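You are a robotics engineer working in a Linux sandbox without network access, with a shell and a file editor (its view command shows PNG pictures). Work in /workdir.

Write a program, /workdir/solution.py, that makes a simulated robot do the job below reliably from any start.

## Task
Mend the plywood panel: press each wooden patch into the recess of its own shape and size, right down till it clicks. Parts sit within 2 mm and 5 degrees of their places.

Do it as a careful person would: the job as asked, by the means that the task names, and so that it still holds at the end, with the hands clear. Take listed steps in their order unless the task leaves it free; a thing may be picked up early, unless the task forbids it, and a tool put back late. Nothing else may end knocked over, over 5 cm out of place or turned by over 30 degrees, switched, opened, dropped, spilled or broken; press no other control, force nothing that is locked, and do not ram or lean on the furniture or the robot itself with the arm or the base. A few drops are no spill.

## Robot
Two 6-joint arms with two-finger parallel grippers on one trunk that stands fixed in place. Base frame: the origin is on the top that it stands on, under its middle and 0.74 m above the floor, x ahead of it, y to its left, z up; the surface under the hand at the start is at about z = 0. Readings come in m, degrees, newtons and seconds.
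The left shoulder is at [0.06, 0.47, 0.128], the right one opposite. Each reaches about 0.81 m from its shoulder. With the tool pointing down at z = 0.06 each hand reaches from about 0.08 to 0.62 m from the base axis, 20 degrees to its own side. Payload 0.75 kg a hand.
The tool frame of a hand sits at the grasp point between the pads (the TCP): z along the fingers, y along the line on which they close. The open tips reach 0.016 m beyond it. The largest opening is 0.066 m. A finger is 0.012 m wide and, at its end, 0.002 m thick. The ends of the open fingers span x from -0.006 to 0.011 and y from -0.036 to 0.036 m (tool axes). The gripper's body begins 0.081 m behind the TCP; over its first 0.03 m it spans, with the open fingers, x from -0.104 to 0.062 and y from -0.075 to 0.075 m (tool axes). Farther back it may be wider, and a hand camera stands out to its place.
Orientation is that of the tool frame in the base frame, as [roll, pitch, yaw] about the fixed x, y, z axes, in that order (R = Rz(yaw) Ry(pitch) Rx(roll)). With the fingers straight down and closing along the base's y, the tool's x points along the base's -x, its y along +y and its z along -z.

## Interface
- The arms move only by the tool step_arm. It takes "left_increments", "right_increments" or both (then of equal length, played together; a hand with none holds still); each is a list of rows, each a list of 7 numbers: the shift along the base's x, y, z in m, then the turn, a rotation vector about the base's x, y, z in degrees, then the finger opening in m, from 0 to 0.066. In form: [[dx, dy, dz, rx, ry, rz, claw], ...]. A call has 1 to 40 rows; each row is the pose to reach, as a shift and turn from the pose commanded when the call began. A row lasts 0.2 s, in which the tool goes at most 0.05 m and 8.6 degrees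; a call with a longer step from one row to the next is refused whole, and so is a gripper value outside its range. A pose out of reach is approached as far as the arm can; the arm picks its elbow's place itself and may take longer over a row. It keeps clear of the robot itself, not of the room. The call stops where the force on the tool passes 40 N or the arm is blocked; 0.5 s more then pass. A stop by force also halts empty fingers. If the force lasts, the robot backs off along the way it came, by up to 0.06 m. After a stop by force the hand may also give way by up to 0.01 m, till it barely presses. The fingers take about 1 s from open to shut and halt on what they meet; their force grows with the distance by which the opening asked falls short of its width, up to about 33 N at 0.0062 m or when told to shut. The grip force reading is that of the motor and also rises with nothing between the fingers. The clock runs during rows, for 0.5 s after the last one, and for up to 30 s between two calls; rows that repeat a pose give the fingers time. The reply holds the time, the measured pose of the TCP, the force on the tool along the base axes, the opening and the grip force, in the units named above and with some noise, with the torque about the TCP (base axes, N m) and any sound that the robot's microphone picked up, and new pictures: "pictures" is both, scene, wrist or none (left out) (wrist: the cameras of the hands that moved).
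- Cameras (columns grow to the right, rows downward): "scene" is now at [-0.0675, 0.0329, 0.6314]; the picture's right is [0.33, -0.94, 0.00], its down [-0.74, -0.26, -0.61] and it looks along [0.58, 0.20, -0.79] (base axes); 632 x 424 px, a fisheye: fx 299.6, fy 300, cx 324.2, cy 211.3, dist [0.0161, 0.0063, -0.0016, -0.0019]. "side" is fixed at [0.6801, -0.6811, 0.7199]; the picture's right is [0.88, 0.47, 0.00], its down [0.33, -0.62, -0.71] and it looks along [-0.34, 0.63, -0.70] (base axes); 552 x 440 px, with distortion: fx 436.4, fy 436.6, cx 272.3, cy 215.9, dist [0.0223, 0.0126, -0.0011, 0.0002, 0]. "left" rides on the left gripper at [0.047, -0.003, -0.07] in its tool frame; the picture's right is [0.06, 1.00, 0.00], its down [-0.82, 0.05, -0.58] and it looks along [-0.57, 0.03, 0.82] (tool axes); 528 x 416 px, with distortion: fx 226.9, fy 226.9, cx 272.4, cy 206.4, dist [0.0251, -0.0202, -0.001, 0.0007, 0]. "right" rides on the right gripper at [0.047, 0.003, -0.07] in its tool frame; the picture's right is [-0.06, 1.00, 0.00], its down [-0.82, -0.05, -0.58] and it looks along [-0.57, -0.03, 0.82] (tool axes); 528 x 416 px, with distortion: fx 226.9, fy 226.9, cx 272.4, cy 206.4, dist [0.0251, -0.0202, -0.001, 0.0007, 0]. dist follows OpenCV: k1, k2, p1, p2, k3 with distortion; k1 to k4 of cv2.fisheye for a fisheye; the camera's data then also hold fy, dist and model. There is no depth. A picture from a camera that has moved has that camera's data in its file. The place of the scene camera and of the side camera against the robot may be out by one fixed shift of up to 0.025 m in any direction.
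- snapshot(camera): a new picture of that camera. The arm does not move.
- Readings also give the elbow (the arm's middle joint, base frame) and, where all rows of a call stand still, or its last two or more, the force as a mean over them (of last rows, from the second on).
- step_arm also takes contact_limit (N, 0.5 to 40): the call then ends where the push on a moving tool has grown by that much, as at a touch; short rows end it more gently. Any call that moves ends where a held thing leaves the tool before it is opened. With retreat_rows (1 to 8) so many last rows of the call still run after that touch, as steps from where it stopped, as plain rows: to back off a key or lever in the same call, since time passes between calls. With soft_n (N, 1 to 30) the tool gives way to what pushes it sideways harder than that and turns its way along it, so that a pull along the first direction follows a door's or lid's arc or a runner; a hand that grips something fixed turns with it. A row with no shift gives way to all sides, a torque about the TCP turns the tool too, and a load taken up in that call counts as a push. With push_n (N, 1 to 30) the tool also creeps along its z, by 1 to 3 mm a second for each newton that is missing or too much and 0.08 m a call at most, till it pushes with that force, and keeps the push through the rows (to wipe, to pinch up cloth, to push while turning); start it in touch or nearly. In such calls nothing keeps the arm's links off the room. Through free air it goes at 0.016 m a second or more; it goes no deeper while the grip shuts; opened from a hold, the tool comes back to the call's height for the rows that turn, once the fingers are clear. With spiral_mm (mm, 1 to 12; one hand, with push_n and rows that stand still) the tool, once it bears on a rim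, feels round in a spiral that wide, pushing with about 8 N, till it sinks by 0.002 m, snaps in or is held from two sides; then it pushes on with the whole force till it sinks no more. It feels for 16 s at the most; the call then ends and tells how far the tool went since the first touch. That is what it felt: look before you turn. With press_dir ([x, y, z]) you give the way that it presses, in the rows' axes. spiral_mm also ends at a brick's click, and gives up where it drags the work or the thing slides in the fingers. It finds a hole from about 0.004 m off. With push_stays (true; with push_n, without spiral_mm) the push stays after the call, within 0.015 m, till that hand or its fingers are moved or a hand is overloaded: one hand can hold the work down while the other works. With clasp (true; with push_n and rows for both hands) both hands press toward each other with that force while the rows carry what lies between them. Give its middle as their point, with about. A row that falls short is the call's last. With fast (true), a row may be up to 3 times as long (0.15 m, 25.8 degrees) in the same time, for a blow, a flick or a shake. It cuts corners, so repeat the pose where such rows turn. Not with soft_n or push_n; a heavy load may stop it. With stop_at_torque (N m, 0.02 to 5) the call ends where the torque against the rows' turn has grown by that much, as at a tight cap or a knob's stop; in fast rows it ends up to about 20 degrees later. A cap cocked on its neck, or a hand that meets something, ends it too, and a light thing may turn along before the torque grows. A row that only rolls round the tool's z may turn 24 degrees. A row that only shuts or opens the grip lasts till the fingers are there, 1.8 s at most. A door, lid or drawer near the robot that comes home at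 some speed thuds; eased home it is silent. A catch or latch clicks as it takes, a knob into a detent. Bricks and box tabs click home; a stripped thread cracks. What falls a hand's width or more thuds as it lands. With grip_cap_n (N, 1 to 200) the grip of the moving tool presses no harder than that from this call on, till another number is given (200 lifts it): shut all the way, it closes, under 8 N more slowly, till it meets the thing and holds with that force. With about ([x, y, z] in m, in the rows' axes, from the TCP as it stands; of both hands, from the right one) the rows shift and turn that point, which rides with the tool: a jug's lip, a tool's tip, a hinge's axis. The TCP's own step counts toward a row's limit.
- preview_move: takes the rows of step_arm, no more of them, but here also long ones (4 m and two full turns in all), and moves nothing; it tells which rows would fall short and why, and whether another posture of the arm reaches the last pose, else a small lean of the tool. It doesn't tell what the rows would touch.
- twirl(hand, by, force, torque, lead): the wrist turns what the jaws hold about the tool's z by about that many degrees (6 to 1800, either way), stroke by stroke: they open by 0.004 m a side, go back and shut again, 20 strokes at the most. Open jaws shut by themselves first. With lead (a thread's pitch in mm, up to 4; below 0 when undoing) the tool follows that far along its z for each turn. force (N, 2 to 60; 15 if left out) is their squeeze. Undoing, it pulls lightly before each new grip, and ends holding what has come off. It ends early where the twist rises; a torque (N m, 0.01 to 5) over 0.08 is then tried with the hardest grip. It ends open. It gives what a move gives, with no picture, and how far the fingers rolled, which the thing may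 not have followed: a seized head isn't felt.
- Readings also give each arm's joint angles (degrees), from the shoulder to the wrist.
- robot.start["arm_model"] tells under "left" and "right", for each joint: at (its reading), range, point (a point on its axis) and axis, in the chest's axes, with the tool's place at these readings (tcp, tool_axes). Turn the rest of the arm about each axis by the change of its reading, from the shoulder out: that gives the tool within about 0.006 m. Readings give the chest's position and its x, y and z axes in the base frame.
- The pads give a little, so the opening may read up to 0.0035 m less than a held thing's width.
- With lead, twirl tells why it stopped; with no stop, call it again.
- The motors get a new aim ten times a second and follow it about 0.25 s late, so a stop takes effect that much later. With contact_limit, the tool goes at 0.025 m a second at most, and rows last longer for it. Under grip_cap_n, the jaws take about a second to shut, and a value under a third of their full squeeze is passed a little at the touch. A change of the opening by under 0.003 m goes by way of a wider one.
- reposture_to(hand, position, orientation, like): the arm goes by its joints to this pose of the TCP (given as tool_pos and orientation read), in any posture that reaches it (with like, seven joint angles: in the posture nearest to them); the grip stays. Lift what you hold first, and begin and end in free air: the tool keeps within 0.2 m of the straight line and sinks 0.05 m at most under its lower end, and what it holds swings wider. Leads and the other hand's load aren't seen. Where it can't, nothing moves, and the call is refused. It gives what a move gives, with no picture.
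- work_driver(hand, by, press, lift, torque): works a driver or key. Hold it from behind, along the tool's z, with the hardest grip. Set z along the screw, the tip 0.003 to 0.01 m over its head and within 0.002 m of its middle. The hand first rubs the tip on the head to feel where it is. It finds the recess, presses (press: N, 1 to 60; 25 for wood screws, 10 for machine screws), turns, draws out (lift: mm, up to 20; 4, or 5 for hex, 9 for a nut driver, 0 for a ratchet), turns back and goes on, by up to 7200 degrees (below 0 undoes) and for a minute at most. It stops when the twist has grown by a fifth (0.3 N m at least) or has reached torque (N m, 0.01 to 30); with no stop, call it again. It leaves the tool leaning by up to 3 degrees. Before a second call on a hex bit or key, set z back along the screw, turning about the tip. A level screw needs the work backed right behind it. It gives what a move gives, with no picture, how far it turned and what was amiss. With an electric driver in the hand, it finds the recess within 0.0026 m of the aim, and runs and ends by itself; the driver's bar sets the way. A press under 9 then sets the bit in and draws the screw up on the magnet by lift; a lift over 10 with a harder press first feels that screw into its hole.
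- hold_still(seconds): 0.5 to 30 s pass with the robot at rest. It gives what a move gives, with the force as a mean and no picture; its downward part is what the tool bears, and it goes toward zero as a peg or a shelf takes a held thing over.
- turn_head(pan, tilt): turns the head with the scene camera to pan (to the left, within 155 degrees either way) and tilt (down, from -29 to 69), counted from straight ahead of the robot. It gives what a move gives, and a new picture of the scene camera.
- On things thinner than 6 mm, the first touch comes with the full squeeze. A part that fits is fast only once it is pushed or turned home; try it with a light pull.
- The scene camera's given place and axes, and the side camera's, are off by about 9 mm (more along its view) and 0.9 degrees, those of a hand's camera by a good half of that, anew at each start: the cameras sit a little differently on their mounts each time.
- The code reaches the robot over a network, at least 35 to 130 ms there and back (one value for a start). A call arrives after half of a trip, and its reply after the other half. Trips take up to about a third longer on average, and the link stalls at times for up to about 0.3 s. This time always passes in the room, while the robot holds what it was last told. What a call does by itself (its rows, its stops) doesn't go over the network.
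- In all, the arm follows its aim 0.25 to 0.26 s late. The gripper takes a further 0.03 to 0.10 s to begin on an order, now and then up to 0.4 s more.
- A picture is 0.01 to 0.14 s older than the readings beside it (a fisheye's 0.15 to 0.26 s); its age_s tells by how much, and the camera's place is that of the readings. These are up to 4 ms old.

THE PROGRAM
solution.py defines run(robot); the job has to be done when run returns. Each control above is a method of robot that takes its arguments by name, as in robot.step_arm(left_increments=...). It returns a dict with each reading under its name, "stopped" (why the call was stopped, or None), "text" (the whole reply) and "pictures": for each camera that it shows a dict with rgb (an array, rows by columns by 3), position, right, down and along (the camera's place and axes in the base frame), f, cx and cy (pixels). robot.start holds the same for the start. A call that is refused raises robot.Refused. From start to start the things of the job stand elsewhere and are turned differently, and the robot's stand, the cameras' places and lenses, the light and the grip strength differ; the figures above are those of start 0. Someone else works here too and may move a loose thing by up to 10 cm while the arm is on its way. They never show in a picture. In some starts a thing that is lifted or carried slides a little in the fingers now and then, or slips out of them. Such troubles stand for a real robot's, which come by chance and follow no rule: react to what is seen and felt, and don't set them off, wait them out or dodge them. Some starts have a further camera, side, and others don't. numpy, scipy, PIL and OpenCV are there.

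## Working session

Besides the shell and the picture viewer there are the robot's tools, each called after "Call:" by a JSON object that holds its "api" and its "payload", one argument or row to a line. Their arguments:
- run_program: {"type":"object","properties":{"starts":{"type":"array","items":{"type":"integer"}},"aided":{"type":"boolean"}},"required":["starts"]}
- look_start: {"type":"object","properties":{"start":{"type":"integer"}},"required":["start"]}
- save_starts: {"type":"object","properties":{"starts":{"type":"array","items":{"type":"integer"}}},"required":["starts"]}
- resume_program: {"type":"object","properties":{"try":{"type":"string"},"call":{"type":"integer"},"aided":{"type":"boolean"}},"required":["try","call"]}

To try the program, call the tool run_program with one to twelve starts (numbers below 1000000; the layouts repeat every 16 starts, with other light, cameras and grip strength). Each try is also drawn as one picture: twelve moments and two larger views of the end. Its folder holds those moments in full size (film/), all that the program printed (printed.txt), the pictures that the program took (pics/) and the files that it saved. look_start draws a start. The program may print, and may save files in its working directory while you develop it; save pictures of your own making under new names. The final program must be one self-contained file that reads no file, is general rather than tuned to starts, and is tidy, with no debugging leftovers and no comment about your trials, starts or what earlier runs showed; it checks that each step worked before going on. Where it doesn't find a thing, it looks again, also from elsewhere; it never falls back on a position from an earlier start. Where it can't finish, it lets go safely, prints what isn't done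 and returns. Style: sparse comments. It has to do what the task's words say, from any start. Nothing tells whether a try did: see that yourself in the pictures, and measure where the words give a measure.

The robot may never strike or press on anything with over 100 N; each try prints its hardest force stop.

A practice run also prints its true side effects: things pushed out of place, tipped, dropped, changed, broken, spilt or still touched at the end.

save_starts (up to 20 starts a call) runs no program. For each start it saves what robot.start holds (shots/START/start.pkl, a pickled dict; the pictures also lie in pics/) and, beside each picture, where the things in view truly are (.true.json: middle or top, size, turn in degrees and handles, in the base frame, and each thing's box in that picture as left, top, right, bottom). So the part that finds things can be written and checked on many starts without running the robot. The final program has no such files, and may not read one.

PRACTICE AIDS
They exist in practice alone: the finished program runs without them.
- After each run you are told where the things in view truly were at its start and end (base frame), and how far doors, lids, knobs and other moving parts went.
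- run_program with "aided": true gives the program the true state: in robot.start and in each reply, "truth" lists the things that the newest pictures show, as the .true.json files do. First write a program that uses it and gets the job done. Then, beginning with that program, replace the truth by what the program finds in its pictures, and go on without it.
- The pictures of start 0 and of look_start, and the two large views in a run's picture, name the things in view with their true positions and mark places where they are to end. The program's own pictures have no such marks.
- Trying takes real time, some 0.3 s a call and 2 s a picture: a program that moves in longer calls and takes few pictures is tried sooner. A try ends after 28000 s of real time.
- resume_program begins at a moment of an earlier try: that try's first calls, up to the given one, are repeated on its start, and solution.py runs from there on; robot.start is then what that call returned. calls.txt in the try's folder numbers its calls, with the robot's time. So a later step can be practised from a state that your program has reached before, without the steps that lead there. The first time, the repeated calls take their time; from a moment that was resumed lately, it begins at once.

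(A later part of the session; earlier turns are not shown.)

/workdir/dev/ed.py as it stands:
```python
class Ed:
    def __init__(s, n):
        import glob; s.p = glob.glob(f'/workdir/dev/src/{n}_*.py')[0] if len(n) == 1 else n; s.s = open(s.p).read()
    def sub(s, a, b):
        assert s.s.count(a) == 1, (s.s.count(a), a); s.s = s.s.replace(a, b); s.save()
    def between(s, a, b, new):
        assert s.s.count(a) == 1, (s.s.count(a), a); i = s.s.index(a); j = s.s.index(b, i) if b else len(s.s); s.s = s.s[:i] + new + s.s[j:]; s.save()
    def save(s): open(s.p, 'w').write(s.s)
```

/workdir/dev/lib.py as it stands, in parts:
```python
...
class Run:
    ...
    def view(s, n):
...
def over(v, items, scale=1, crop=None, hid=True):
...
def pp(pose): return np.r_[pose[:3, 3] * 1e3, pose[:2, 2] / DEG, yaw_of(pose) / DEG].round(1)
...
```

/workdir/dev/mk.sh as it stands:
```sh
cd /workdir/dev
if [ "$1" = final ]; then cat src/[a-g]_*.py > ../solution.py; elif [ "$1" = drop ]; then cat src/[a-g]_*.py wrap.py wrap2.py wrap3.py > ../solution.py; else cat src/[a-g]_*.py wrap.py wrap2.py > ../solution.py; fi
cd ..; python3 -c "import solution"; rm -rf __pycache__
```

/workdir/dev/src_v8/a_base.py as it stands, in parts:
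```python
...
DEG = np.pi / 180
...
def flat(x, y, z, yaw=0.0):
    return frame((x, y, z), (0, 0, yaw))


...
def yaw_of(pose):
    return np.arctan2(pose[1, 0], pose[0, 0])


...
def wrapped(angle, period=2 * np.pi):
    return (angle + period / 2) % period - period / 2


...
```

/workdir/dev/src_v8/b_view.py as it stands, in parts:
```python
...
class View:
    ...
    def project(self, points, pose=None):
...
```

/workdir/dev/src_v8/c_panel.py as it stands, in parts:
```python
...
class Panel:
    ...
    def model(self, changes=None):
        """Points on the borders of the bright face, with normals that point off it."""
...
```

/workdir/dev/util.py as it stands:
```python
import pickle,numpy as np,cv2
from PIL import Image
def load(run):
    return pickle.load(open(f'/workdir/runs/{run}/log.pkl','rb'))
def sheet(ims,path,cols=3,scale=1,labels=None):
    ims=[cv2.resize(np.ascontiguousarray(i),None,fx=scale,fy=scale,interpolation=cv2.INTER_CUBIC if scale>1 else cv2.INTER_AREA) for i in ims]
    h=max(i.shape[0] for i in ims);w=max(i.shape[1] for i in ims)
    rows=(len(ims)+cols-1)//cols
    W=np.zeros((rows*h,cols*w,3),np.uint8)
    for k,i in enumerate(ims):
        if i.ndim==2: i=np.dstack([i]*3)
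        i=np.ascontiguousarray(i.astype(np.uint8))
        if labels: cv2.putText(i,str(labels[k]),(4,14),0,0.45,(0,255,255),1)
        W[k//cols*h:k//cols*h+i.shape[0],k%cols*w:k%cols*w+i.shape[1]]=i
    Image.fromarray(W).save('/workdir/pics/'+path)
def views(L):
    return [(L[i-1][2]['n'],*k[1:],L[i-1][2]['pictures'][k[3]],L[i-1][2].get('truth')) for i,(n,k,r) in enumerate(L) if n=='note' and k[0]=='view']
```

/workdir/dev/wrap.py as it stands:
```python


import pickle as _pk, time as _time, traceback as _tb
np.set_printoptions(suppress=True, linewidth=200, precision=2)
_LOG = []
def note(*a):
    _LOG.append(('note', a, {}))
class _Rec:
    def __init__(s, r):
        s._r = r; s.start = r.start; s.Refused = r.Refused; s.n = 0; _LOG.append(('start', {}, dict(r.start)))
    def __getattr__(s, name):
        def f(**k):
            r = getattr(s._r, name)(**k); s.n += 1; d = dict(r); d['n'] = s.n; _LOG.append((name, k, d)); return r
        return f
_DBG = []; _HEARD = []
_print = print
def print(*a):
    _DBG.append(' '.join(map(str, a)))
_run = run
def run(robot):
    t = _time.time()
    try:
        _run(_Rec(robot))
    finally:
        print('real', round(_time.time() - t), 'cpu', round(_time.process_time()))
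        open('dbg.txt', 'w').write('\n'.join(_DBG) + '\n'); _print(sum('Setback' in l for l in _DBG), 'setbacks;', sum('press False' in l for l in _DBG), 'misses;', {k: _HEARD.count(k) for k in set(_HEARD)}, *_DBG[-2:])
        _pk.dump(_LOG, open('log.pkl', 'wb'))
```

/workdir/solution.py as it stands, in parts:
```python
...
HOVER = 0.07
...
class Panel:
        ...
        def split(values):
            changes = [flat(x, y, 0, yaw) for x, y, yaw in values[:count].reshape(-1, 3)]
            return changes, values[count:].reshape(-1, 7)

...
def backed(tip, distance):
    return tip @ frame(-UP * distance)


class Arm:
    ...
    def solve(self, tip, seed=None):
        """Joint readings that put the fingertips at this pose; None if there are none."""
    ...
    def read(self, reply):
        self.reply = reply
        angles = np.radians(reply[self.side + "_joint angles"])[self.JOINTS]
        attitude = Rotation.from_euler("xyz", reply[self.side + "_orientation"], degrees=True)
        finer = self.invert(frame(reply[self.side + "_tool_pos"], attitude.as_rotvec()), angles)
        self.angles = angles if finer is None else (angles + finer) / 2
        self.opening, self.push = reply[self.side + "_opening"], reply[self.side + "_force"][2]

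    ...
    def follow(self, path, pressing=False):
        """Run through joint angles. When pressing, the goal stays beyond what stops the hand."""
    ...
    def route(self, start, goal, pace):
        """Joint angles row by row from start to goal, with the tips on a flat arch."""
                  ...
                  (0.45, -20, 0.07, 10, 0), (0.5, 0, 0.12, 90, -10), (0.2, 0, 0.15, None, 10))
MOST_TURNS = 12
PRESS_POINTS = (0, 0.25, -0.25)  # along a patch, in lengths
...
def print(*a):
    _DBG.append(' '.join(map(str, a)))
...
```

```bash
cd /workdir/dev; sh mk.sh final; cd ..; python3 - <<'E'
import ast,re,collections
s=open('solution.py').read(); t=ast.parse(s)
words=collections.Counter(re.findall(r'[A-Za-z_]\w*',s))
for n in ast.walk(t):
    if isinstance(n,(ast.FunctionDef,ast.ClassDef)) and words[n.name]<2: print('unused def',n.name)
    if isinstance(n,ast.Name) and isinstance(n.ctx,ast.Store) and words[n.id]<2: print('unused name',n.id)
    if isinstance(n,ast.Attribute) and isinstance(n.ctx,ast.Store) and len(re.findall(r'\.'+n.attr+r'\b',s))<2: print('unused attr',n.attr)
    if isinstance(n,ast.alias) and words[n.asname or n.name]<2: print('unused import',n.name)
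    if isinstance(n,ast.FunctionDef):
        loads={m.id for m in ast.walk(n) if isinstance(m,ast.Name) and isinstance(m.ctx,ast.Load)}
        for m in ast.walk(n):
            if isinstance(m,ast.Name) and isinstance(m.ctx,ast.Store) and m.id not in loads and m.id!='_': print('unused local',n.name,m.id)
        for a in n.args.args:
            if a.arg not in loads: print('unused arg',n.name,a.arg)
tops={n.name for n in t.body if isinstance(n,(ast.FunctionDef,ast.ClassDef))}
for n in ast.walk(t):
    if isinstance(n,ast.FunctionDef):
        sh={m.id for m in ast.walk(n) if isinstance(m,ast.Name) and isinstance(m.ctx,ast.Store)}|{a.arg for a in n.args.args}
        if sh&tops: print('shadow',n.name,sh&tops)
L=s.split('\n')
print([ (i+1,len(l)) for i,l in enumerate(L) if len(l)>120 or l!=l.rstrip()])
for i,l in enumerate(L):
    if l.startswith('# ---'): print(i, [x=='' for x in L[i-3:i]], l)
print(repr(s[-40:]), s.count('\n\n\n\n'))
for l in L:
    if '#' in l and not l.startswith('# ---'): print(l[l.index('#'):])
E
```

```text
unused def run
unused arg park self
shadow trace {'outlines'}
[]
38 [False, True, True] # ---------------------------------------------------------------- geometry
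200 [False, True, True] # ---------------------------------------------------------------- pictures
296 [False, True, True] # ---------------------------------------------------------------- the panel
453 [False, True, True] # ---------------------------------------------------------------- the patches
633 [False, False, True] # ---------------------------------------------------------------- the arms
925 [False, True, True] # ---------------------------------------------------------------- choosing poses
1077 [False, True, True] # ---------------------------------------------------------------- doing the job
'pt(job.park, job.arms)\n    job.report()\n' 0
# how near to its shoulder a leaning and an upright hand get
# pixels by which a bright face spreads over its dark border
# against the table, against the panel
# How freely a fit may shift and turn a patch, in the patch's own axes.
# per metre of reach, when lifting
# Calibration: joint zeros, then shift and turn of the camera's mount and of the arm's foot.
# Near full reach a slight error in length bends the elbow a lot, and its neighbours by half that.
# away from the foot
# Reach, swing, height, yaw and lean of the hand for calibrating; no yaw means facing the panel.
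# along a patch, in lengths
# until it has worked
# held askew, and only to be laid down
# some patch has popped
```

```bash
cd /workdir/dev; python3 - <<'E'
from ed import Ed
d=Ed('d')
d.sub('''        outlines = [(view, *silhouette''','''        rims = [(view, *silhouette''')
d.sub('''for view, points, normals in outlines]''','''for view, points, normals in rims]''')
d.s=d.s.rstrip('\n')+'\n\n\n'; d.save()
e=Ed('e')
e.sub('''    def path(self, tips, pace):
        path = [self.goal]
''','''    def path(self, start, tips, pace):
        path = [start]
''')
e.sub('self.follow(self.path(tips, pace), pressing)','self.follow(self.path(self.goal, tips, pace), pressing)')
e.sub('''self.path([backed(tip, HOVER)], 0.05)[::-3][::-1]
        path += self.route(path[-1], self.solve(nearer), 0.008)''','''self.path(self.goal, [backed(tip, HOVER)], 0.05)[::-3][::-1]
        path += self.path(path[-1], [nearer], 0.008)''')
g=Ed('g')
g.sub('''    def park(self, arms):''','''    @staticmethod
    def park(arms):''')
a=Ed('a')
a.sub('''calibrate both arms. Places are in metres, with the table top at z = 0.
''','''calibrate both arms. A patch that cannot go straight from where it lies into its recess is
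first laid down at a handier place. Places are in metres, with the table top at z = 0.
''')
E
grep -n "\.path(" src/*.py wrap*.py; sh mk.sh final; rm -rf src_v8; cp -r src src_v8; cp ../solution.py final_v8.py
```

```text
src/e_arm.py:241:        self.follow(self.path(self.goal, tips, pace), pressing)
src/e_arm.py:260:        path = self.path(self.goal, [backed(tip, HOVER)], 0.05)[::-3][::-1]
src/e_arm.py:261:        path += self.path(path[-1], [nearer], 0.008)
```

Call:
{"api": "run_program", "payload": {
  "starts": [140,141,142,143,144,145,146,147,148,149,150,151]
}}

```text
start 140: the program ran to its end; ended at 619 s after 402 calls; force stops 0; side effects: none; picture: runs/031_start140/film.png
truly, at the start (base frame, m): large boat patch middle [0.447, -0.328, 0.008], turned -172.0 degrees; small round patch middle [0.108, -0.344, 0.008], turned 176.0 degrees; small butterfly patch middle [0.337, 0.425, 0.008], turned 36.0 degrees; tiny boat patch middle [0.151, 0.142, 0.008], turned -67.0 degrees; large round patch middle [0.355, 0.319, 0.008], turned -40.0 degrees; medium round patch middle [0.443, -0.446, 0.008], turned 56.0 degrees; small boat patch middle [0.3, -0.338, 0.008], turned 159.0 degrees; medium boat patch middle [0.478, 0.271, 0.008], turned 136.0 degrees; large butterfly patch middle [0.552, 0.144, 0.008], turned 179.0 degrees; plywood panel middle [0.35, -0.03, 0.009], turned -90.0 degrees
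truly, at the end (base frame, m): large boat patch middle [0.402, 0.131, 0.02], turned -90.0 degrees; small round patch middle [0.427, 0.027, 0.02], turned 4.0 degrees; small butterfly patch middle [0.389, -0.059, 0.02], turned -90.0 degrees; tiny boat patch middle [0.431, -0.141, 0.02], turned -90.0 degrees; large round patch middle [0.391, -0.219, 0.02], turned -132.0 degrees; medium round patch middle [0.284, 0.156, 0.02], turned 168.0 degrees; small boat patch middle [0.313, 0.058, 0.02], turned -90.0 degrees; medium boat patch middle [0.279, -0.055, 0.02], turned 90.0 degrees; large butterfly patch middle [0.297, -0.182, 0.02], turned 90.0 degrees
Setback with the small butterfly patch: stopped in row 10 (right hand): the held thing left the tool; the commanded pose is now the measured one
All patches have clicked into their recesses.

start 141: the program ran to its end; ended at 646 s after 408 calls; force stops 0; side effects: none; picture: runs/031_start141/film.png
truly, at the start (base frame, m): large boat patch middle [0.465, -0.43, 0.008], turned -62.0 degrees; small round patch middle [0.189, -0.519, 0.008], turned 41.0 degrees; small butterfly patch middle [0.312, 0.248, 0.008], turned -66.0 degrees; tiny boat patch middle [0.167, 0.151, 0.008], turned -117.0 degrees; large round patch middle [0.397, 0.319, 0.008], turned -13.0 degrees; medium round patch middle [0.286, -0.413, 0.008], turned -115.0 degrees; small boat patch middle [0.387, -0.447, 0.008], turned 108.0 degrees; medium boat patch middle [0.526, 0.241, 0.008], turned 100.0 degrees; large butterfly patch middle [0.394, 0.214, 0.008], turned -11.0 degrees; plywood panel middle [0.35, -0.13, 0.009], turned -90.0 degrees
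truly, at the end (base frame, m): large boat patch middle [0.401, 0.032, 0.02], turned 90.0 degrees; small round patch middle [0.428, -0.072, 0.02], turned 30.0 degrees; small butterfly patch middle [0.39, -0.158, 0.02], turned 90.0 degrees; tiny boat patch middle [0.432, -0.24, 0.02], turned -91.0 degrees; large round patch middle [0.392, -0.318, 0.02], turned -99.0 degrees; medium round patch middle [0.283, 0.056, 0.02], turned -74.0 degrees; small boat patch middle [0.313, -0.042, 0.02], turned -90.0 degrees; medium boat patch middle [0.28, -0.155, 0.02], turned -90.0 degrees; large butterfly patch middle [0.298, -0.282, 0.02], turned 90.0 degrees; plywood panel middle [0.35, -0.13, 0.009], turned -90.0 degrees
Setback with the tiny boat patch: the fingers are not round it
All patches have clicked into their recesses.

start 142: the program ran to its end; ended at 662 s after 408 calls; force stops 0; side effects: none; picture: runs/031_start142/film.png
truly, at the start (base frame, m): large boat patch middle [0.418, -0.305, 0.008], turned 89.0 degrees; small round patch middle [0.092, -0.193, 0.008], turned -179.0 degrees; small butterfly patch middle [0.364, 0.514, 0.008], turned 119.0 degrees; tiny boat patch middle [0.185, 0.434, 0.008], turned -157.0 degrees; large round patch middle [0.327, 0.383, 0.008], turned 154.0 degrees; medium round patch middle [0.093, -0.244, 0.008], turned 48.0 degrees; small boat patch middle [0.219, -0.255, 0.008], turned 147.0 degrees; medium boat patch middle [0.439, 0.401, 0.008], turned -156.0 degrees; large butterfly patch middle [0.415, 0.328, 0.008], turned 7.0 degrees; plywood panel middle [0.3, 0.02, 0.009], turned -90.0 degrees
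truly, at the end (base frame, m): large boat patch middle [0.352, 0.183, 0.02], turned 90.0 degrees; small round patch middle [0.378, 0.079, 0.02], turned -155.0 degrees; small butterfly patch middle [0.341, -0.007, 0.02], turned 90.0 degrees; tiny boat patch middle [0.383, -0.089, 0.02], turned -90.0 degrees; large round patch middle [0.343, -0.167, 0.02], turned 43.0 degrees; medium round patch middle [0.234, 0.206, 0.02], turned 79.0 degrees; small boat patch middle [0.264, 0.108, 0.02], turned -90.0 degrees; medium boat patch middle [0.231, -0.005, 0.02], turned 90.0 degrees; large butterfly patch middle [0.249, -0.132, 0.02], turned -90.0 degrees; taped trimmings bundle middle [0.66, -0.5, 0.02], turned -89.0 degrees
All patches have clicked into their recesses.

start 143: the program ran to its end; ended at 642 s after 397 calls; force stops 0; side effects: none; picture: runs/031_start143/film.png
truly, at the start (base frame, m): large boat patch middle [0.454, -0.414, 0.008], turned -102.0 degrees; small round patch middle [0.288, -0.365, 0.008], turned -50.0 degrees; small butterfly patch middle [0.164, 0.353, 0.008], turned -58.0 degrees; tiny boat patch middle [0.146, 0.146, 0.008], turned 149.0 degrees; large round patch middle [0.452, 0.228, 0.008], turned -97.0 degrees; medium round patch middle [0.424, -0.529, 0.008], turned -82.0 degrees; small boat patch middle [0.371, -0.393, 0.008], turned 32.0 degrees; medium boat patch middle [0.595, 0.23, 0.008], turned -113.0 degrees; large butterfly patch middle [0.375, 0.258, 0.008], turned 68.0 degrees; plywood panel middle [0.35, -0.08, 0.009], turned -90.0 degrees
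truly, at the end (base frame, m): large boat patch middle [0.402, 0.082, 0.02], turned -90.0 degrees; small round patch middle [0.428, -0.022, 0.02], turned 83.0 degrees; small butterfly patch middle [0.39, -0.108, 0.02], turned -90.0 degrees; tiny boat patch middle [0.432, -0.19, 0.02], turned 91.0 degrees; large round patch middle [0.392, -0.268, 0.02], turned 177.0 degrees; medium round patch middle [0.285, 0.106, 0.02], turned 32.0 degrees; small boat patch middle [0.314, 0.008, 0.02], turned 89.0 degrees; medium boat patch middle [0.28, -0.105, 0.02], turned -90.0 degrees; large butterfly patch middle [0.298, -0.232, 0.02], turned 90.0 degrees
Setback with the small round patch: the fingers are not round it
All patches have clicked into their recesses.

start 144: the program ran to its end; ended at 645 s after 420 calls; force stops 0; side effects: none; picture: runs/031_start144/film.png
truly, at the start (base frame, m): large boat patch middle [0.564, -0.307, 0.008], turned -31.0 degrees; small round patch middle [0.23, -0.389, 0.008], turned -51.0 degrees; small butterfly patch middle [0.275, 0.369, 0.008], turned 8.0 degrees; tiny boat patch middle [0.28, 0.276, 0.008], turned -122.0 degrees; large round patch middle [0.351, 0.288, 0.008], turned -70.0 degrees; medium round patch middle [0.574, -0.389, 0.008], turned 75.0 degrees; small boat patch middle [0.473, -0.365, 0.008], turned -111.0 degrees; medium boat patch middle [0.641, 0.06, 0.008], turned -147.0 degrees; large butterfly patch middle [0.462, 0.292, 0.008], turned 68.0 degrees; plywood panel middle [0.35, -0.08, 0.009], turned -90.0 degrees
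truly, at the end (base frame, m): large boat patch middle [0.401, 0.082, 0.02], turned 90.0 degrees; small round patch middle [0.427, -0.022, 0.02], turned -36.0 degrees; small butterfly patch middle [0.389, -0.108, 0.02], turned -90.0 degrees; tiny boat patch middle [0.431, -0.19, 0.02], turned -90.0 degrees; large round patch middle [0.391, -0.268, 0.02], turned -164.0 degrees; medium round patch middle [0.283, 0.106, 0.02], turned 172.0 degrees; small boat patch middle [0.313, 0.008, 0.02], turned -89.0 degrees; medium boat patch middle [0.279, -0.105, 0.02], turned 90.0 degrees; large butterfly patch middle [0.297, -0.232, 0.02], turned 90.0 degrees
All patches have clicked into their recesses.

start 145: the program ran to its end; ended at 653 s after 416 calls; force stops 0; side effects: none; picture: runs/031_start145/film.png
truly, at the start (base frame, m): large boat patch middle [0.524, -0.346, 0.008], turned -51.0 degrees; small round patch middle [0.221, -0.409, 0.008], turned -159.0 degrees; small butterfly patch middle [0.337, 0.427, 0.008], turned 37.0 degrees; tiny boat patch middle [0.185, 0.358, 0.008], turned 178.0 degrees; large round patch middle [0.508, 0.395, 0.008], turned 80.0 degrees; medium round patch middle [0.386, -0.532, 0.008], turned 56.0 degrees; small boat patch middle [0.389, -0.382, 0.008], turned 97.0 degrees; medium boat patch middle [0.562, 0.246, 0.008], turned -178.0 degrees; large butterfly patch middle [0.309, 0.32, 0.008], turned -30.0 degrees; plywood panel middle [0.3, -0.03, 0.009], turned -90.0 degrees
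truly, at the end (base frame, m): large boat patch middle [0.352, 0.132, 0.02], turned 90.0 degrees; small round patch middle [0.378, 0.028, 0.02], turned -79.0 degrees; small butterfly patch middle [0.34, -0.058, 0.02], turned -90.0 degrees; tiny boat patch middle [0.382, -0.14, 0.02], turned 89.0 degrees; large round patch middle [0.342, -0.218, 0.02], turned -40.0 degrees; medium round patch middle [0.234, 0.156, 0.02], turned 155.0 degrees; small boat patch middle [0.264, 0.058, 0.02], turned 90.0 degrees; medium boat patch middle [0.23, -0.055, 0.02], turned 90.0 degrees; large butterfly patch middle [0.248, -0.182, 0.02], turned -90.0 degrees; taped trimmings bundle middle [0.66, -0.55, 0.02], turned -89.0 degrees
All patches have clicked into their recesses.

start 146: the program ran to its end; ended at 676 s after 425 calls; force stops 0; side effects: none; picture: runs/031_start146/film.png
truly, at the start (base frame, m): large boat patch middle [0.487, -0.401, 0.008], turned -150.0 degrees; small round patch middle [0.295, -0.33, 0.008], turned 66.0 degrees; small butterfly patch middle [0.241, 0.448, 0.008], turned -13.0 degrees; tiny boat patch middle [0.242, 0.282, 0.008], turned -39.0 degrees; large round patch middle [0.331, 0.433, 0.008], turned 176.0 degrees; medium round patch middle [0.457, -0.482, 0.008], turned -12.0 degrees; small boat patch middle [0.344, -0.412, 0.008], turned -114.0 degrees; medium boat patch middle [0.435, 0.401, 0.008], turned 17.0 degrees; large butterfly patch middle [0.484, 0.285, 0.008], turned -8.0 degrees; plywood panel middle [0.35, -0.03, 0.009], turned -90.0 degrees
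truly, at the end (base frame, m): large boat patch middle [0.403, 0.131, 0.02], turned -90.0 degrees; small round patch middle [0.429, 0.027, 0.02], turned 146.0 degrees; small butterfly patch middle [0.391, -0.059, 0.02], turned -90.0 degrees; tiny boat patch middle [0.432, -0.141, 0.02], turned -90.0 degrees; large round patch middle [0.392, -0.219, 0.02], turned 71.0 degrees; medium round patch middle [0.285, 0.155, 0.02], turned 91.0 degrees; small boat patch middle [0.315, 0.057, 0.02], turned -90.0 degrees; medium boat patch middle [0.281, -0.056, 0.02], turned -90.0 degrees; large butterfly patch middle [0.298, -0.183, 0.02], turned -90.0 degrees
Setback with the small boat patch: the fingers are not round it
All patches have clicked into their recesses.

start 147: the program ran to its end; ended at 1987 s after 1513 calls; force stops 0; side effects: none; picture: runs/031_start147/film.png
truly, at the start (base frame, m): large boat patch middle [0.425, -0.566, 0.008], turned -175.0 degrees; small round patch middle [0.156, -0.38, 0.008], turned 176.0 degrees; small butterfly patch middle [0.198, 0.394, 0.008], turned -29.0 degrees; tiny boat patch middle [0.232, 0.239, 0.008], turned -25.0 degrees; large round patch middle [0.409, 0.283, 0.008], turned -20.0 degrees; medium round patch middle [0.332, -0.591, 0.008], turned 14.0 degrees; small boat patch middle [0.353, -0.42, 0.008], turned 140.0 degrees; medium boat patch middle [0.578, 0.186, 0.008], turned -106.0 degrees; large butterfly patch middle [0.413, 0.2, 0.008], turned -151.0 degrees; plywood panel middle [0.35, -0.13, 0.009], turned -90.0 degrees
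truly, at the end (base frame, m): large boat patch middle [0.403, 0.033, 0.02], turned -90.0 degrees; small round patch middle [0.429, -0.071, 0.02], turned -171.0 degrees; small butterfly patch middle [0.153, -0.248, 0.008], turned -113.0 degrees; tiny boat patch middle [0.433, -0.239, 0.02], turned -90.0 degrees; large round patch middle [0.393, -0.317, 0.02], turned -122.0 degrees; medium round patch middle [0.285, 0.057, 0.02], turned 96.0 degrees; small boat patch middle [0.315, -0.041, 0.02], turned -91.0 degrees; medium boat patch middle [0.152, -0.15, 0.008], turned -106.0 degrees; large butterfly patch middle [0.299, -0.281, 0.02], turned 90.0 degrees; plywood panel middle [0.351, -0.129, 0.009], turned -90.0 degrees
Not done: the medium boat patch is not home; the small butterfly patch is not home

start 148: the program ran to its end; ended at 640 s after 413 calls; force stops 0; side effects: none; picture: runs/031_start148/film.png
truly, at the start (base frame, m): large boat patch middle [0.484, -0.417, 0.008], turned -16.0 degrees; small round patch middle [0.19, -0.394, 0.008], turned 59.0 degrees; small butterfly patch middle [0.183, 0.337, 0.008], turned 21.0 degrees; tiny boat patch middle [0.074, 0.143, 0.008], turned -80.0 degrees; large round patch middle [0.399, 0.319, 0.008], turned -155.0 degrees; medium round patch middle [0.281, -0.486, 0.008], turned -114.0 degrees; small boat patch middle [0.314, -0.386, 0.008], turned 161.0 degrees; medium boat patch middle [0.476, 0.178, 0.008], turned -118.0 degrees; large butterfly patch middle [0.356, 0.225, 0.008], turned -6.0 degrees; plywood panel middle [0.3, -0.08, 0.009], turned -90.0 degrees
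truly, at the end (base frame, m): large boat patch middle [0.352, 0.082, 0.02], turned 90.0 degrees; small round patch middle [0.378, -0.022, 0.02], turned 80.0 degrees; small butterfly patch middle [0.34, -0.108, 0.02], turned 90.0 degrees; tiny boat patch middle [0.382, -0.19, 0.02], turned -91.0 degrees; large round patch middle [0.342, -0.268, 0.02], turned 114.0 degrees; medium round patch middle [0.234, 0.106, 0.02], turned -13.0 degrees; small boat patch middle [0.264, 0.008, 0.02], turned -90.0 degrees; medium boat patch middle [0.23, -0.105, 0.02], turned -90.0 degrees; large butterfly patch middle [0.248, -0.232, 0.02], turned -90.0 degrees; taped trimmings bundle middle [0.66, -0.6, 0.02], turned -89.0 degrees; plywood panel middle [0.3, -0.08, 0.009], turned -90.0 degrees
Setback with the medium round patch: the fingers are not round it
All patches have clicked into their recesses.

start 149: the program ran to its end; ended at 577 s after 360 calls; force stops 0; side effects: none; picture: runs/031_start149/film.png
truly, at the start (base frame, m): large boat patch middle [0.506, -0.411, 0.008], turned 10.0 degrees; small round patch middle [0.227, -0.395, 0.008], turned 80.0 degrees; small butterfly patch middle [0.217, 0.266, 0.008], turned -154.0 degrees; tiny boat patch middle [0.206, 0.144, 0.008], turned -96.0 degrees; large round patch middle [0.413, 0.306, 0.008], turned 66.0 degrees; medium round patch middle [0.295, -0.525, 0.008], turned 20.0 degrees; small boat patch middle [0.286, -0.418, 0.008], turned -90.0 degrees; medium boat patch middle [0.513, 0.286, 0.008], turned 44.0 degrees; large butterfly patch middle [0.394, 0.207, 0.008], turned -93.0 degrees; plywood panel middle [0.35, -0.13, 0.009], turned -90.0 degrees
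truly, at the end (base frame, m): large boat patch middle [0.401, 0.032, 0.02], turned 90.0 degrees; small round patch middle [0.427, -0.072, 0.02], turned 106.0 degrees; small butterfly patch middle [0.389, -0.158, 0.02], turned 90.0 degrees; tiny boat patch middle [0.432, -0.24, 0.02], turned -89.0 degrees; large round patch middle [0.392, -0.318, 0.02], turned -38.0 degrees; medium round patch middle [0.283, 0.056, 0.02], turned 95.0 degrees; small boat patch middle [0.313, -0.042, 0.02], turned -90.0 degrees; medium boat patch middle [0.279, -0.155, 0.02], turned -90.0 degrees; large butterfly patch middle [0.298, -0.282, 0.02], turned -90.0 degrees; plywood panel middle [0.349, -0.13, 0.009], turned -90.0 degrees
All patches have clicked into their recesses.

start 150: the program ran to its end; ended at 633 s after 390 calls; force stops 0; side effects: none; picture: runs/031_start150/film.png
truly, at the start (base frame, m): large boat patch middle [0.629, -0.389, 0.008], turned -21.0 degrees; small round patch middle [0.185, -0.447, 0.008], turned 127.0 degrees; small butterfly patch middle [0.256, 0.414, 0.008], turned -156.0 degrees; tiny boat patch middle [0.192, 0.176, 0.008], turned 99.0 degrees; large round patch middle [0.507, 0.247, 0.008], turned -146.0 degrees; medium round patch middle [0.496, -0.569, 0.008], turned 39.0 degrees; small boat patch middle [0.526, -0.413, 0.008], turned 22.0 degrees; medium boat patch middle [0.62, 0.12, 0.008], turned -140.0 degrees; large butterfly patch middle [0.366, 0.277, 0.008], turned -87.0 degrees; plywood panel middle [0.35, -0.13, 0.009], turned -90.0 degrees
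truly, at the end (base frame, m): large boat patch middle [0.403, 0.032, 0.02], turned 90.0 degrees; small round patch middle [0.429, -0.072, 0.02], turned -121.0 degrees; small butterfly patch middle [0.39, -0.158, 0.02], turned 90.0 degrees; tiny boat patch middle [0.432, -0.24, 0.02], turned 90.0 degrees; large round patch middle [0.392, -0.318, 0.02], turned 114.0 degrees; medium round patch middle [0.285, 0.056, 0.02], turned 98.0 degrees; small boat patch middle [0.315, -0.042, 0.02], turned 90.0 degrees; medium boat patch middle [0.28, -0.155, 0.02], turned 90.0 degrees; large butterfly patch middle [0.298, -0.282, 0.02], turned -90.0 degrees; plywood panel middle [0.35, -0.13, 0.009], turned -90.0 degrees
All patches have clicked into their recesses.

start 151: the program ran to its end; ended at 627 s after 392 calls; force stops 0; side effects: none; picture: runs/031_start151/film.png
truly, at the start (base frame, m): large boat patch middle [0.435, -0.441, 0.008], turned -84.0 degrees; small round patch middle [0.176, -0.482, 0.008], turned -12.0 degrees; small butterfly patch middle [0.13, 0.357, 0.008], turned -50.0 degrees; tiny boat patch middle [0.276, 0.242, 0.008], turned 70.0 degrees; large round patch middle [0.332, 0.355, 0.008], turned 57.0 degrees; medium round patch middle [0.353, -0.553, 0.008], turned 102.0 degrees; small boat patch middle [0.345, -0.436, 0.008], turned -150.0 degrees; medium boat patch middle [0.59, 0.179, 0.008], turned 25.0 degrees; large butterfly patch middle [0.369, 0.232, 0.008], turned -130.0 degrees; plywood panel middle [0.35, -0.13, 0.009], turned -90.0 degrees
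truly, at the end (base frame, m): large boat patch middle [0.402, 0.032, 0.02], turned 90.0 degrees; small round patch middle [0.428, -0.072, 0.02], turned 27.0 degrees; small butterfly patch middle [0.39, -0.158, 0.02], turned 90.0 degrees; tiny boat patch middle [0.432, -0.24, 0.02], turned 89.0 degrees; large round patch middle [0.392, -0.318, 0.02], turned -56.0 degrees; medium round patch middle [0.284, 0.056, 0.02], turned 164.0 degrees; small boat patch middle [0.314, -0.042, 0.02], turned -90.0 degrees; medium boat patch middle [0.28, -0.155, 0.02], turned -90.0 degrees; large butterfly patch middle [0.298, -0.282, 0.02], turned 90.0 degrees; plywood panel middle [0.35, -0.13, 0.009], turned -90.0 degrees
All patches have clicked into their recesses.
```

```bash
cd /workdir/dev; ls ../runs/031_start147; tail -n +300 ../runs/031_start147/calls.txt | head -5 | cut -c1-250; sh mk.sh; sed -i 's/^MOST_TURNS = 12/MOST_TURNS = 3/' ../solution.py
```

```text
calls.txt
film
film.png
pics
printed.txt
solution.py
300 444.4 s step_arm
301 446.2 s step_arm
302 446.9 s step_arm
303 448.3 s step_arm
304 449.6 s step_arm
```

Call:
{"api": "run_program", "payload": {
  "starts": [147],
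  "aided": true
}}

```text
start 147: the program ran to its end; ended at 770 s after 511 calls; force stops 0; side effects: none; picture: runs/032_start147/film.png
truly, at the start (base frame, m): large boat patch middle [0.425, -0.566, 0.008], turned -175.0 degrees; small round patch middle [0.156, -0.38, 0.008], turned 176.0 degrees; small butterfly patch middle [0.198, 0.394, 0.008], turned -29.0 degrees; tiny boat patch middle [0.232, 0.239, 0.008], turned -25.0 degrees; large round patch middle [0.409, 0.283, 0.008], turned -20.0 degrees; medium round patch middle [0.332, -0.591, 0.008], turned 14.0 degrees; small boat patch middle [0.353, -0.42, 0.008], turned 140.0 degrees; medium boat patch middle [0.578, 0.186, 0.008], turned -106.0 degrees; large butterfly patch middle [0.413, 0.2, 0.008], turned -151.0 degrees; plywood panel middle [0.35, -0.13, 0.009], turned -90.0 degrees
truly, at the end (base frame, m): large boat patch middle [0.402, 0.032, 0.02], turned -90.0 degrees; small round patch middle [0.428, -0.072, 0.02], turned 166.0 degrees; small butterfly patch middle [0.152, -0.247, 0.008], turned -115.0 degrees; tiny boat patch middle [0.432, -0.24, 0.02], turned -89.0 degrees; large round patch middle [0.392, -0.318, 0.02], turned -114.0 degrees; medium round patch middle [0.284, 0.056, 0.02], turned 99.0 degrees; small boat patch middle [0.314, -0.042, 0.02], turned -91.0 degrees; medium boat patch middle [0.153, -0.149, 0.008], turned -106.0 degrees; large butterfly patch middle [0.298, -0.282, 0.02], turned 90.0 degrees; plywood panel middle [0.35, -0.13, 0.009], turned -90.0 degrees
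1 setbacks; 11 misses; {'snap': 7} Not done: the medium boat patch is not home; the small butterfly patch is not home real 749 cpu 42
```

```bash
cd /workdir/dev; python3 story.py 032 | cut -c1-260; head -12 ../runs/032_start147/dbg.txt | cut -c1-200; python3 story.py 032_start147 "medium boat" | cut -c1-170 | head -40
```

```text
start147 medium boat |136 rest |160 miss miss miss miss rest |218 miss miss miss miss rest
start147 small butterfly |421 rest |443 miss miss in miss !it did not click |488 T0.58/z25/t19(z24 t19) rest
  [13] cal left 4 [-0.1   0.35 -0.54  0.05 -0.06 -0.01]
  [15] cal left 5 [ 0.97 -2.31  0.61  0.49  0.12  0.09]
  [17] cal left 6 [-0.58  0.57  0.74  0.06  0.08  0.03]
  [28] cal right 4 [ 0.67 -1.74 -0.09  0.04  0.09 -0.03]
  [30] cal right 5 [ 1.81 -0.26  0.44  0.04  0.28  0.  ]
  [32] cal right 6 [-0.6   0.2   0.41  0.01 -0.04 -0.11]
  [34] seen large butterfly 0.94, medium boat 0.91, small boat 0.88, large round 0.87, tiny boat 0.83, large boat 0.77, small butterfly 0.80, small round 0.76, medium round 0.72, small round 0.57, med
left [ 0.68  0.29 -0.12 -2.5   1.35 -2.13 -3.49  2.8  -2.64 -0.23 -0.27  0.06 41.19  5.19  0.13  0.01 -0.04 -0.08]
right [-0.28 -0.02  0.14  1.04 -0.92 -2.14  4.08 -2.21 -1.98  0.15 -0.04 -0.07 34.94  6.62  0.   -0.07  0.02 -0.03]
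[34] t=75.8 == small boat
  [34] grasp right patch [ 388.2 -412.2    7.5   -0.     0.   143.4] r 0.3 lean 0 open 42 [ 10.   3. 129.  -1.  49.  48.] 0.3s
  [36] seen small boat 0.88
|136
 [137] grasp left patch [616.4 193.9 7.4 -0. -0. 72.1] r 0.588 lean 20 open 50 [ 21. 55. 42. 23. 80. -87.] 0.3s
 [139] seen medium boat 0.78
 [139] inspect True T[0.578, 0.186, 0.008] yaw -106.0 tilt 0
 [139] grasp left patch [615.1 193.5 6.9 0. 0. 73.8] r 0.587 lean 10 open 50 [ 25. 55. 40. 12. 82. -80.] 0.3s
 [146] settle None 6 [-0.32 0.78 1.22 0.7 -0.44 -0.01]
 [148] shut 0.0307 seen 0.71 [ -2.4 2.1 -0.8 9. -0.1 -179.2] z 6.0
 [150] grip [-2.3 -0.5 -0.9 9. -0.1 1. ] [0.68, 0.69, 0.74] 0.0307 T[0.575, 0.191, 0.052] yaw -106.0 tilt 0
 [152] rest [175. 20. 7.5 0. 0. -80.8] 0.0s
 [154] grip [-3.5 -0.3 -0.4 8.8 -0.1 -0.3] [0.7, 0.76, 0.77] 0.0307 T[0.14, 0.017, 0.051] yaw -82.0 tilt 1
|160
 [162] grasp right patch [175. 20. 7.5 0. 0. -80.8] r 0.493 lean 0 open 50 [ 81. 34. 79. -1. 68. -16.] 0.3s
 [164] seen medium boat 0.82
 [164] inspect True T[0.137, 0.013, 0.008] yaw -81.0 tilt 0
 [165] grasp right patch [174.4 20. 7.7 0. -0.1 99. ] r 0.493 lean 0 open 50 [ 81. 34. 79. -1. 67. -16.] 0.3s
 [169] settle None 3 [ 0.41 0.48 0.06 0.57 -0.43 0.18]
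 [171] shut 0.0308 seen 0.68 [-5.1 0.4 -2.1 0.6 -0.5 -0.3] z 7.4
 [173] grip [-3. 0.2 -2. 0.4 -0.5 -0. ] [0.62, 0.62, 0.77] SLID 0.0308 T[0.136, 0.015, 0.05] yaw -81.0 tilt 0
 [175] grip [-2.6 -0.3 -2. 0.4 -0.5 0.8] [0.73, 0.7, 0.72] 0.0308 T[0.337, -0.139, 0.052] yaw -91.0 tilt 0
 [179] settle None 3 [-0.3 0.74 -2.33 0.34 0.37 -0.25]
 [180] press False 1 [-0.44 2.16 4.55 0.73 0.34 -0.38] [4.8, 5.3, 18.3]
 [184] grip [-3.2 -0.1 -1.8 0.2 -0.5 0.2] [0.73, 0.73, 0.72] 0.0307 T[0.342, -0.141, 0.053] yaw -93.0 tilt 1
 [189] settle None 4 [-0.18 0.54 -0.77 0.26 0.22 -0.02]
 [190] press False 1 [ 0.39 0.97 4.25 0.58 -0.09 -0.03] [3.5, 4.9, 17.4]
 [194] grip [-2.9 -0.2 -1.7 0.1 -0.4 1. ] [0.73, 0.7, 0.74] 0.0308 T[0.343, -0.141, 0.052] yaw -92.0 tilt 1
 [197] settle None 2 [-0.16 -0.3 -1.84 0.12 0.17 -0.26]
 [198] press False 1 [-0.86 -0.87 3.93 0.48 -0.06 -0.25] [3.0, 2.5, 19.7]
 [202] grip [-2.7 -0.3 -1.6 -0.1 -0.4 1. ] [0.71, 0.7, 0.71] 0.0308 T[0.342, -0.142, 0.053] yaw -93.0 tilt 0
 [206] settle None 3 [-0.48 0.13 -1.88 0.19 0.25 -0.03]
 [207] press False 1 [1.03 2. 4.03 0.59 0.17 0.05] [3.7, 6.6, 18.6]
 [210] rest [ 190. -140. 7.5 0. 0. 73.6] 0.0s
 [212] grip [-3.7 0.1 -1.4 -0.4 -0.4 -0.3] [0.57, 0.66, 0.76] 0.0308 T[0.156, -0.148, 0.054] yaw -107.0 tilt 1
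|218
 [218] grasp right patch [ 190. -140. 7.5 0. 0. 73.6] r 0.34 lean 0 open 50 [ 74. 9. 120. -1. 52. 2.] 0.3s
 [220] seen medium boat 0.85
 [220] inspect True T[0.153, -0.147, 0.008] yaw -106.0 tilt 0
 [220] grasp right patch [ 190.1 -140.3 7.7 -0. -0.1 74.2] r 0.34 lean 0 open 50 [ 74. 9. 120. -1. 51. 1.] 0.4s
 [222] settle None 1 [-0.15 -0.47 -0.16 -0.18 0.08 -0.01]
 [224] shut 0.0307 seen 0.73 [-1.6 0.3 0.7 -0.4 0. 0.2] z 7.5
 [226] grip [-1.5 0.1 0.7 -0.6 0. 0.2] [0.6, 0.61, 0.74] 0.0307 T[0.154, -0.148, 0.049] yaw -105.0 tilt 0
```

```bash
cd /workdir/dev; grep -E "drift|press|==" ../runs/032_start147/dbg.txt | cut -c1-130 | sed 's/  */ /g' | head -50; cat > t2.py <<'E'
from lib import *
T={'large boat':(.052,.162),'small round':(.078,.058),'small butterfly':(.040,-.028),'tiny boat':(.082,-.110),'large round':(.042,-.188),'medium round':(-.066,.186),'small boat':(-.036,.088),'medium boat':(-.070,-.025),'large butterfly':(-.052,-.152)}
for r in sys.argv[1:]:
    R=Run(r); P=R.panel.pose; P=flat(*P[:3,3],wrapped(yaw_of(P)-np.pi/2,np.pi)); print(r,pp(P))
    for s,p in R.panel.recesses.items(): q=np.linalg.inv(P)@p; print('  ',s.name,((q[:2,3]-T[s.name])*1e3).round(1),round(wrapped(yaw_of(q)-np.pi/2,np.pi)/DEG,1))
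E
python3 t2.py 32.147; python3 - <<'E'
from lib import *
R=Run('32.147'); ims=[]
for n in (175,184,450+8):
    while n not in R.looks: n+=1
    v=R.view(n); im=over(v,[],2)
    for q in v.project(R.panel.model()[0]): cv2.circle(im,tuple(np.int32(np.round((q+.5)*2-.5))),1,(255,0,255),-1)
    ims.append(im)
sheet(ims[:1]+ims[2:],'c4.png',cols=2,scale=0.9)
E
```

```text
[34] t=75.8 == small boat
 [44] drift [ 0.07 0.15 0.42 0.08 0.05 -0.01]
 [50] press True CLICK 2 [ 0.54 0.8 -1.14 0.72 -0.58 0.26] [2.6, 2.9, 11.0]
[53] t=106.9 == large butterfly
[72] t=137.1 == large butterfly
 [87] drift [-0.07 0.11 -0. 0.02 0.01 -0.07]
 [91] press True CLICK 1 [-0.35 0.5 -0.12 0.39 0.11 0.13] [-8.5, -6.6, 11.8]
[94] t=174.6 == small round
[115] t=198.3 == small round
 [130] drift [ 0. 0.2 0.1 -0.07 -0.05 0.05]
 [133] press True CLICK 1 [ 0.49 0.33 -1.33 -0.18 -0.01 -0.14] [-12.7, -15.3, 3.5]
[136] t=225.6 == medium boat
[160] t=261.8 == medium boat
 [175] drift [-0.32 -0.22 -0.14 0.02 -0.05 -0.01]
 [180] press False 1 [-0.44 2.16 4.55 0.73 0.34 -0.38] [4.8, 5.3, 18.3]
 [184] drift [ 0.04 0.34 0.24 0.09 -0.02 -0. ]
 [190] press False 1 [ 0.39 0.97 4.25 0.58 -0.09 -0.03] [3.5, 4.9, 17.4]
 [194] drift [-0.35 0.15 0.18 0.07 -0.03 -0.05]
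 [198] press False 1 [-0.86 -0.87 3.93 0.48 -0.06 -0.25] [3.0, 2.5, 19.7]
 [202] drift [ 0.12 0.4 0.26 0.07 -0.04 -0.04]
 [207] press False 1 [1.03 2. 4.03 0.59 0.17 0.05] [3.7, 6.6, 18.6]
[218] t=341.8 == medium boat
 [228] drift [-0.21 0.55 0.03 0.03 -0.08 0.01]
 [234] press False 1 [ 0.67 0.2 5.41 0.23 0.01 -0.33] [4.3, 3.6, 20.9]
 [238] drift [-0.12 0.5 -0.02 0.04 -0.04 0.04]
 [242] press False 1 [-0.09 0.84 5.38 0.64 0.14 0.32] [2.0, 4.6, 19.8]
 [246] drift [-0.03 1.07 0.17 0.06 0.03 0.11]
 [250] press False 1 [ 0.72 0.29 4.49 0.44 -0.15 0.07] [2.8, 2.6, 20.8]
 [254] drift [-0.16 0.39 0.12 0.1 0. 0.04]
 [257] press False 1 [-0.03 -0.37 4.37 0.15 -0.1 -0.03] [1.8, 2.0, 19.6]
[268] t=406.2 == tiny boat
[290] t=437.3 == tiny boat
 [304] drift [ 0.35 -0.03 0.16 0. 0.01 0.01]
 [309] press True CLICK 1 [ 0.26 -0.24 -1.14 0.18 -0.32 -0.33] [2.5, 0.3, 11.2]
[312] t=474.3 == large boat
[334] t=506.4 == large boat
 [350] drift [-0.13 0.14 0.25 0.09 0.1 0.06]
 [354] press True CLICK 1 [ 0.38 0.66 -0.57 0.02 0.19 0.03] [-0.1, -1.2, 5.9]
[357] t=542.4 == large round
[378] t=569.6 == large round
 [393] drift [ 0.3 0.19 0.19 0.01 0.08 -0.01]
 [398] press True CLICK 1 [-0.14 0.12 -0.82 0.06 -0.62 -0.04] [2.6, 0.3, 16.8]
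[401] t=609.2 == medium round
 [415] drift [0.2 0.48 0.41 0.05 0.03 0.07]
 [418] press True CLICK 1 [-0.08 0.13 -1.02 0.49 -0.13 -0.07] [2.7, 12.3, 13.1]
[421] t=642.4 == small butterfly
[443] t=672.9 == small butterfly
 [458] drift [ 0.15 0.08 0.49 -0. 0.02 -0.09]
 [461] press False 1 [ 1.09 0.93 3.95 0.44 -0.22 -0.26] [0.2, 2.4, 18.0]
 [465] drift [ 0.33 0.1 0.54 0.03 -0.07 0.01]
32.147 [ 387. -123.   18.    0.    0.    0.]
   large boat [-0.1 -0.1] 0.1
   medium boat [111.2   2.1] -1.5
   small boat [-0.  -0.1] -0.0
   tiny boat [-0.   0.1] -0.1
   large butterfly [-0.1 -0. ] 0.1
   small butterfly [-108.2    2.6] 0.8
   large round [-0. -0.] -50.1
   medium round [ 0.  -0.1] -78.3
   small round [-0.  0.] -9.6
```

View /workdir/pics/c4.png

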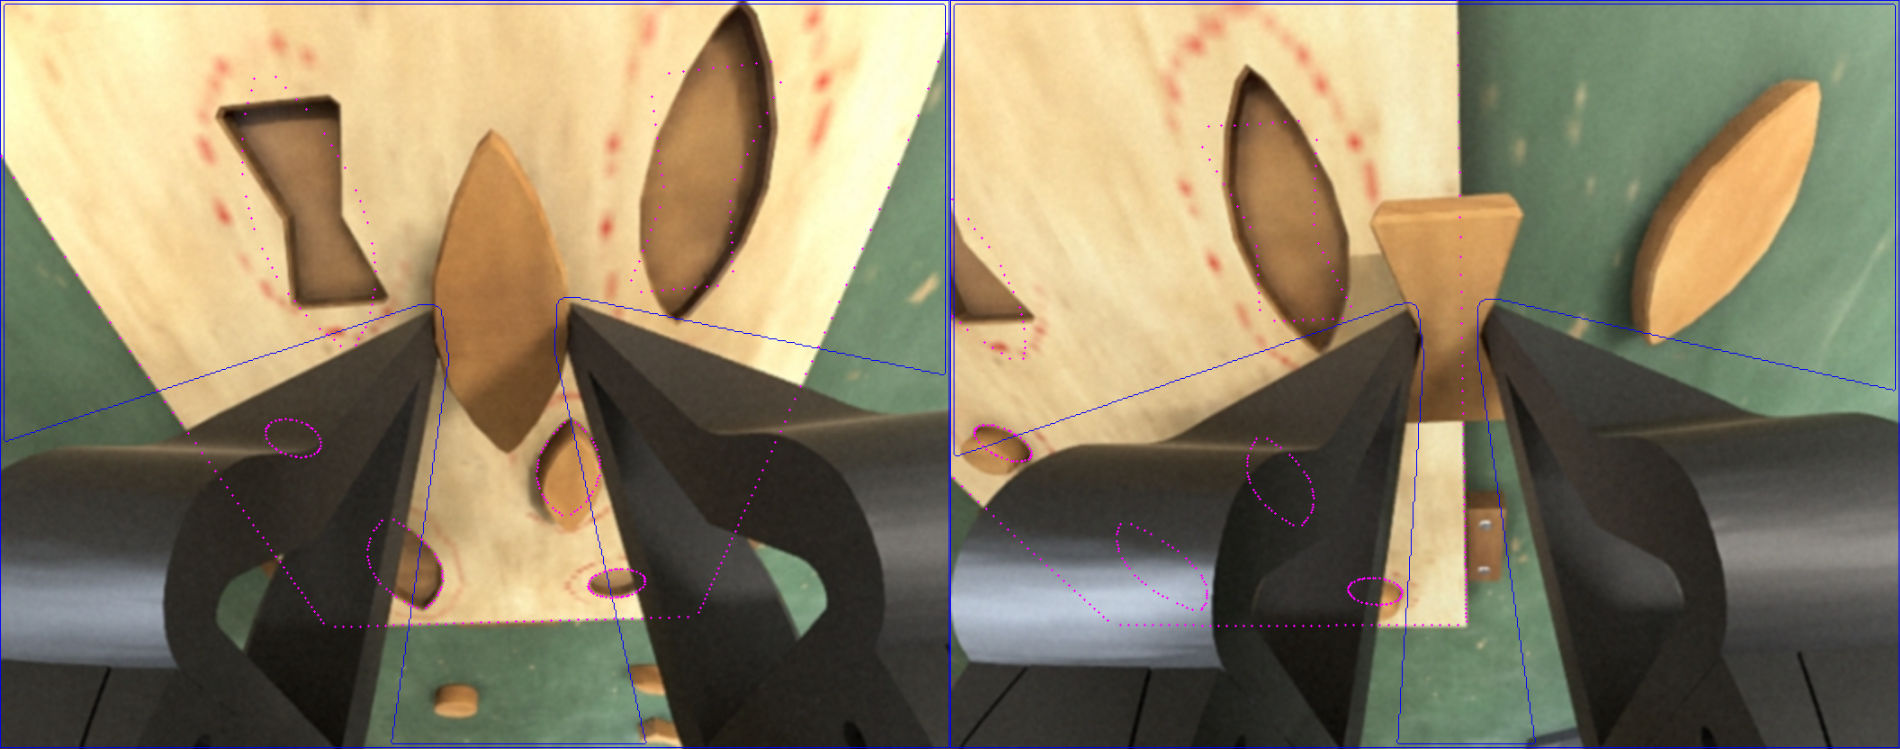

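```bash
cd /workdir/dev; ls ../runs/031_start147/pics | head -12; cat ../runs/031_start147/pics/00[1-4]_scene.json | tr -d ' \n' | cut -c1-600; echo; ls ../runs | sed 's/.*start//' | sort -un | wc -l; ls ../shots | wc -l; cat util.py | head -30; df -h /workdir | tail -1
```

```text
000_left.json
000_left.png
000_right.json
000_right.png
000_scene.json
000_scene.png
000_side.json
000_side.png
004_scene.json
004_scene.png
006_left.json
006_left.png
{"position":[-0.0663,0.0001,0.6266],"right":[0.0011,-1.0,0.0],"down":[-0.8196,-0.0009,-0.5729],"along":[0.5729,0.0006,-0.8196],"f":299.6,"cx":324.2,"cy":211.3,"fy":300.0,"dist":[0.0161,0.0063,-0.0016,-0.0019],"model":"fisheye","age_s":0.244}

113
16
import pickle,numpy as np,cv2
from PIL import Image
def load(run):
    return pickle.load(open(f'/workdir/runs/{run}/log.pkl','rb'))
def sheet(ims,path,cols=3,scale=1,labels=None):
    ims=[cv2.resize(np.ascontiguousarray(i),None,fx=scale,fy=scale,interpolation=cv2.INTER_CUBIC if scale>1 else cv2.INTER_AREA) for i in ims]
    h=max(i.shape[0] for i in ims);w=max(i.shape[1] for i in ims)
    rows=(len(ims)+cols-1)//cols
    W=np.zeros((rows*h,cols*w,3),np.uint8)
    for k,i in enumerate(ims):
        if i.ndim==2: i=np.dstack([i]*3)
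        i=np.ascontiguousarray(i.astype(np.uint8))
        if labels: cv2.putText(i,str(labels[k]),(4,14),0,0.45,(0,255,255),1)
        W[k//cols*h:k//cols*h+i.shape[0],k%cols*w:k%cols*w+i.shape[1]]=i
    Image.fromarray(W).save('/workdir/pics/'+path)
def views(L):
    return [(L[i-1][2]['n'],*k[1:],L[i-1][2]['pictures'][k[3]],L[i-1][2].get('truth')) for i,(n,k,r) in enumerate(L) if n=='note' and k[0]=='view']
/dev/vda        252G   15G   67G  19% /
```

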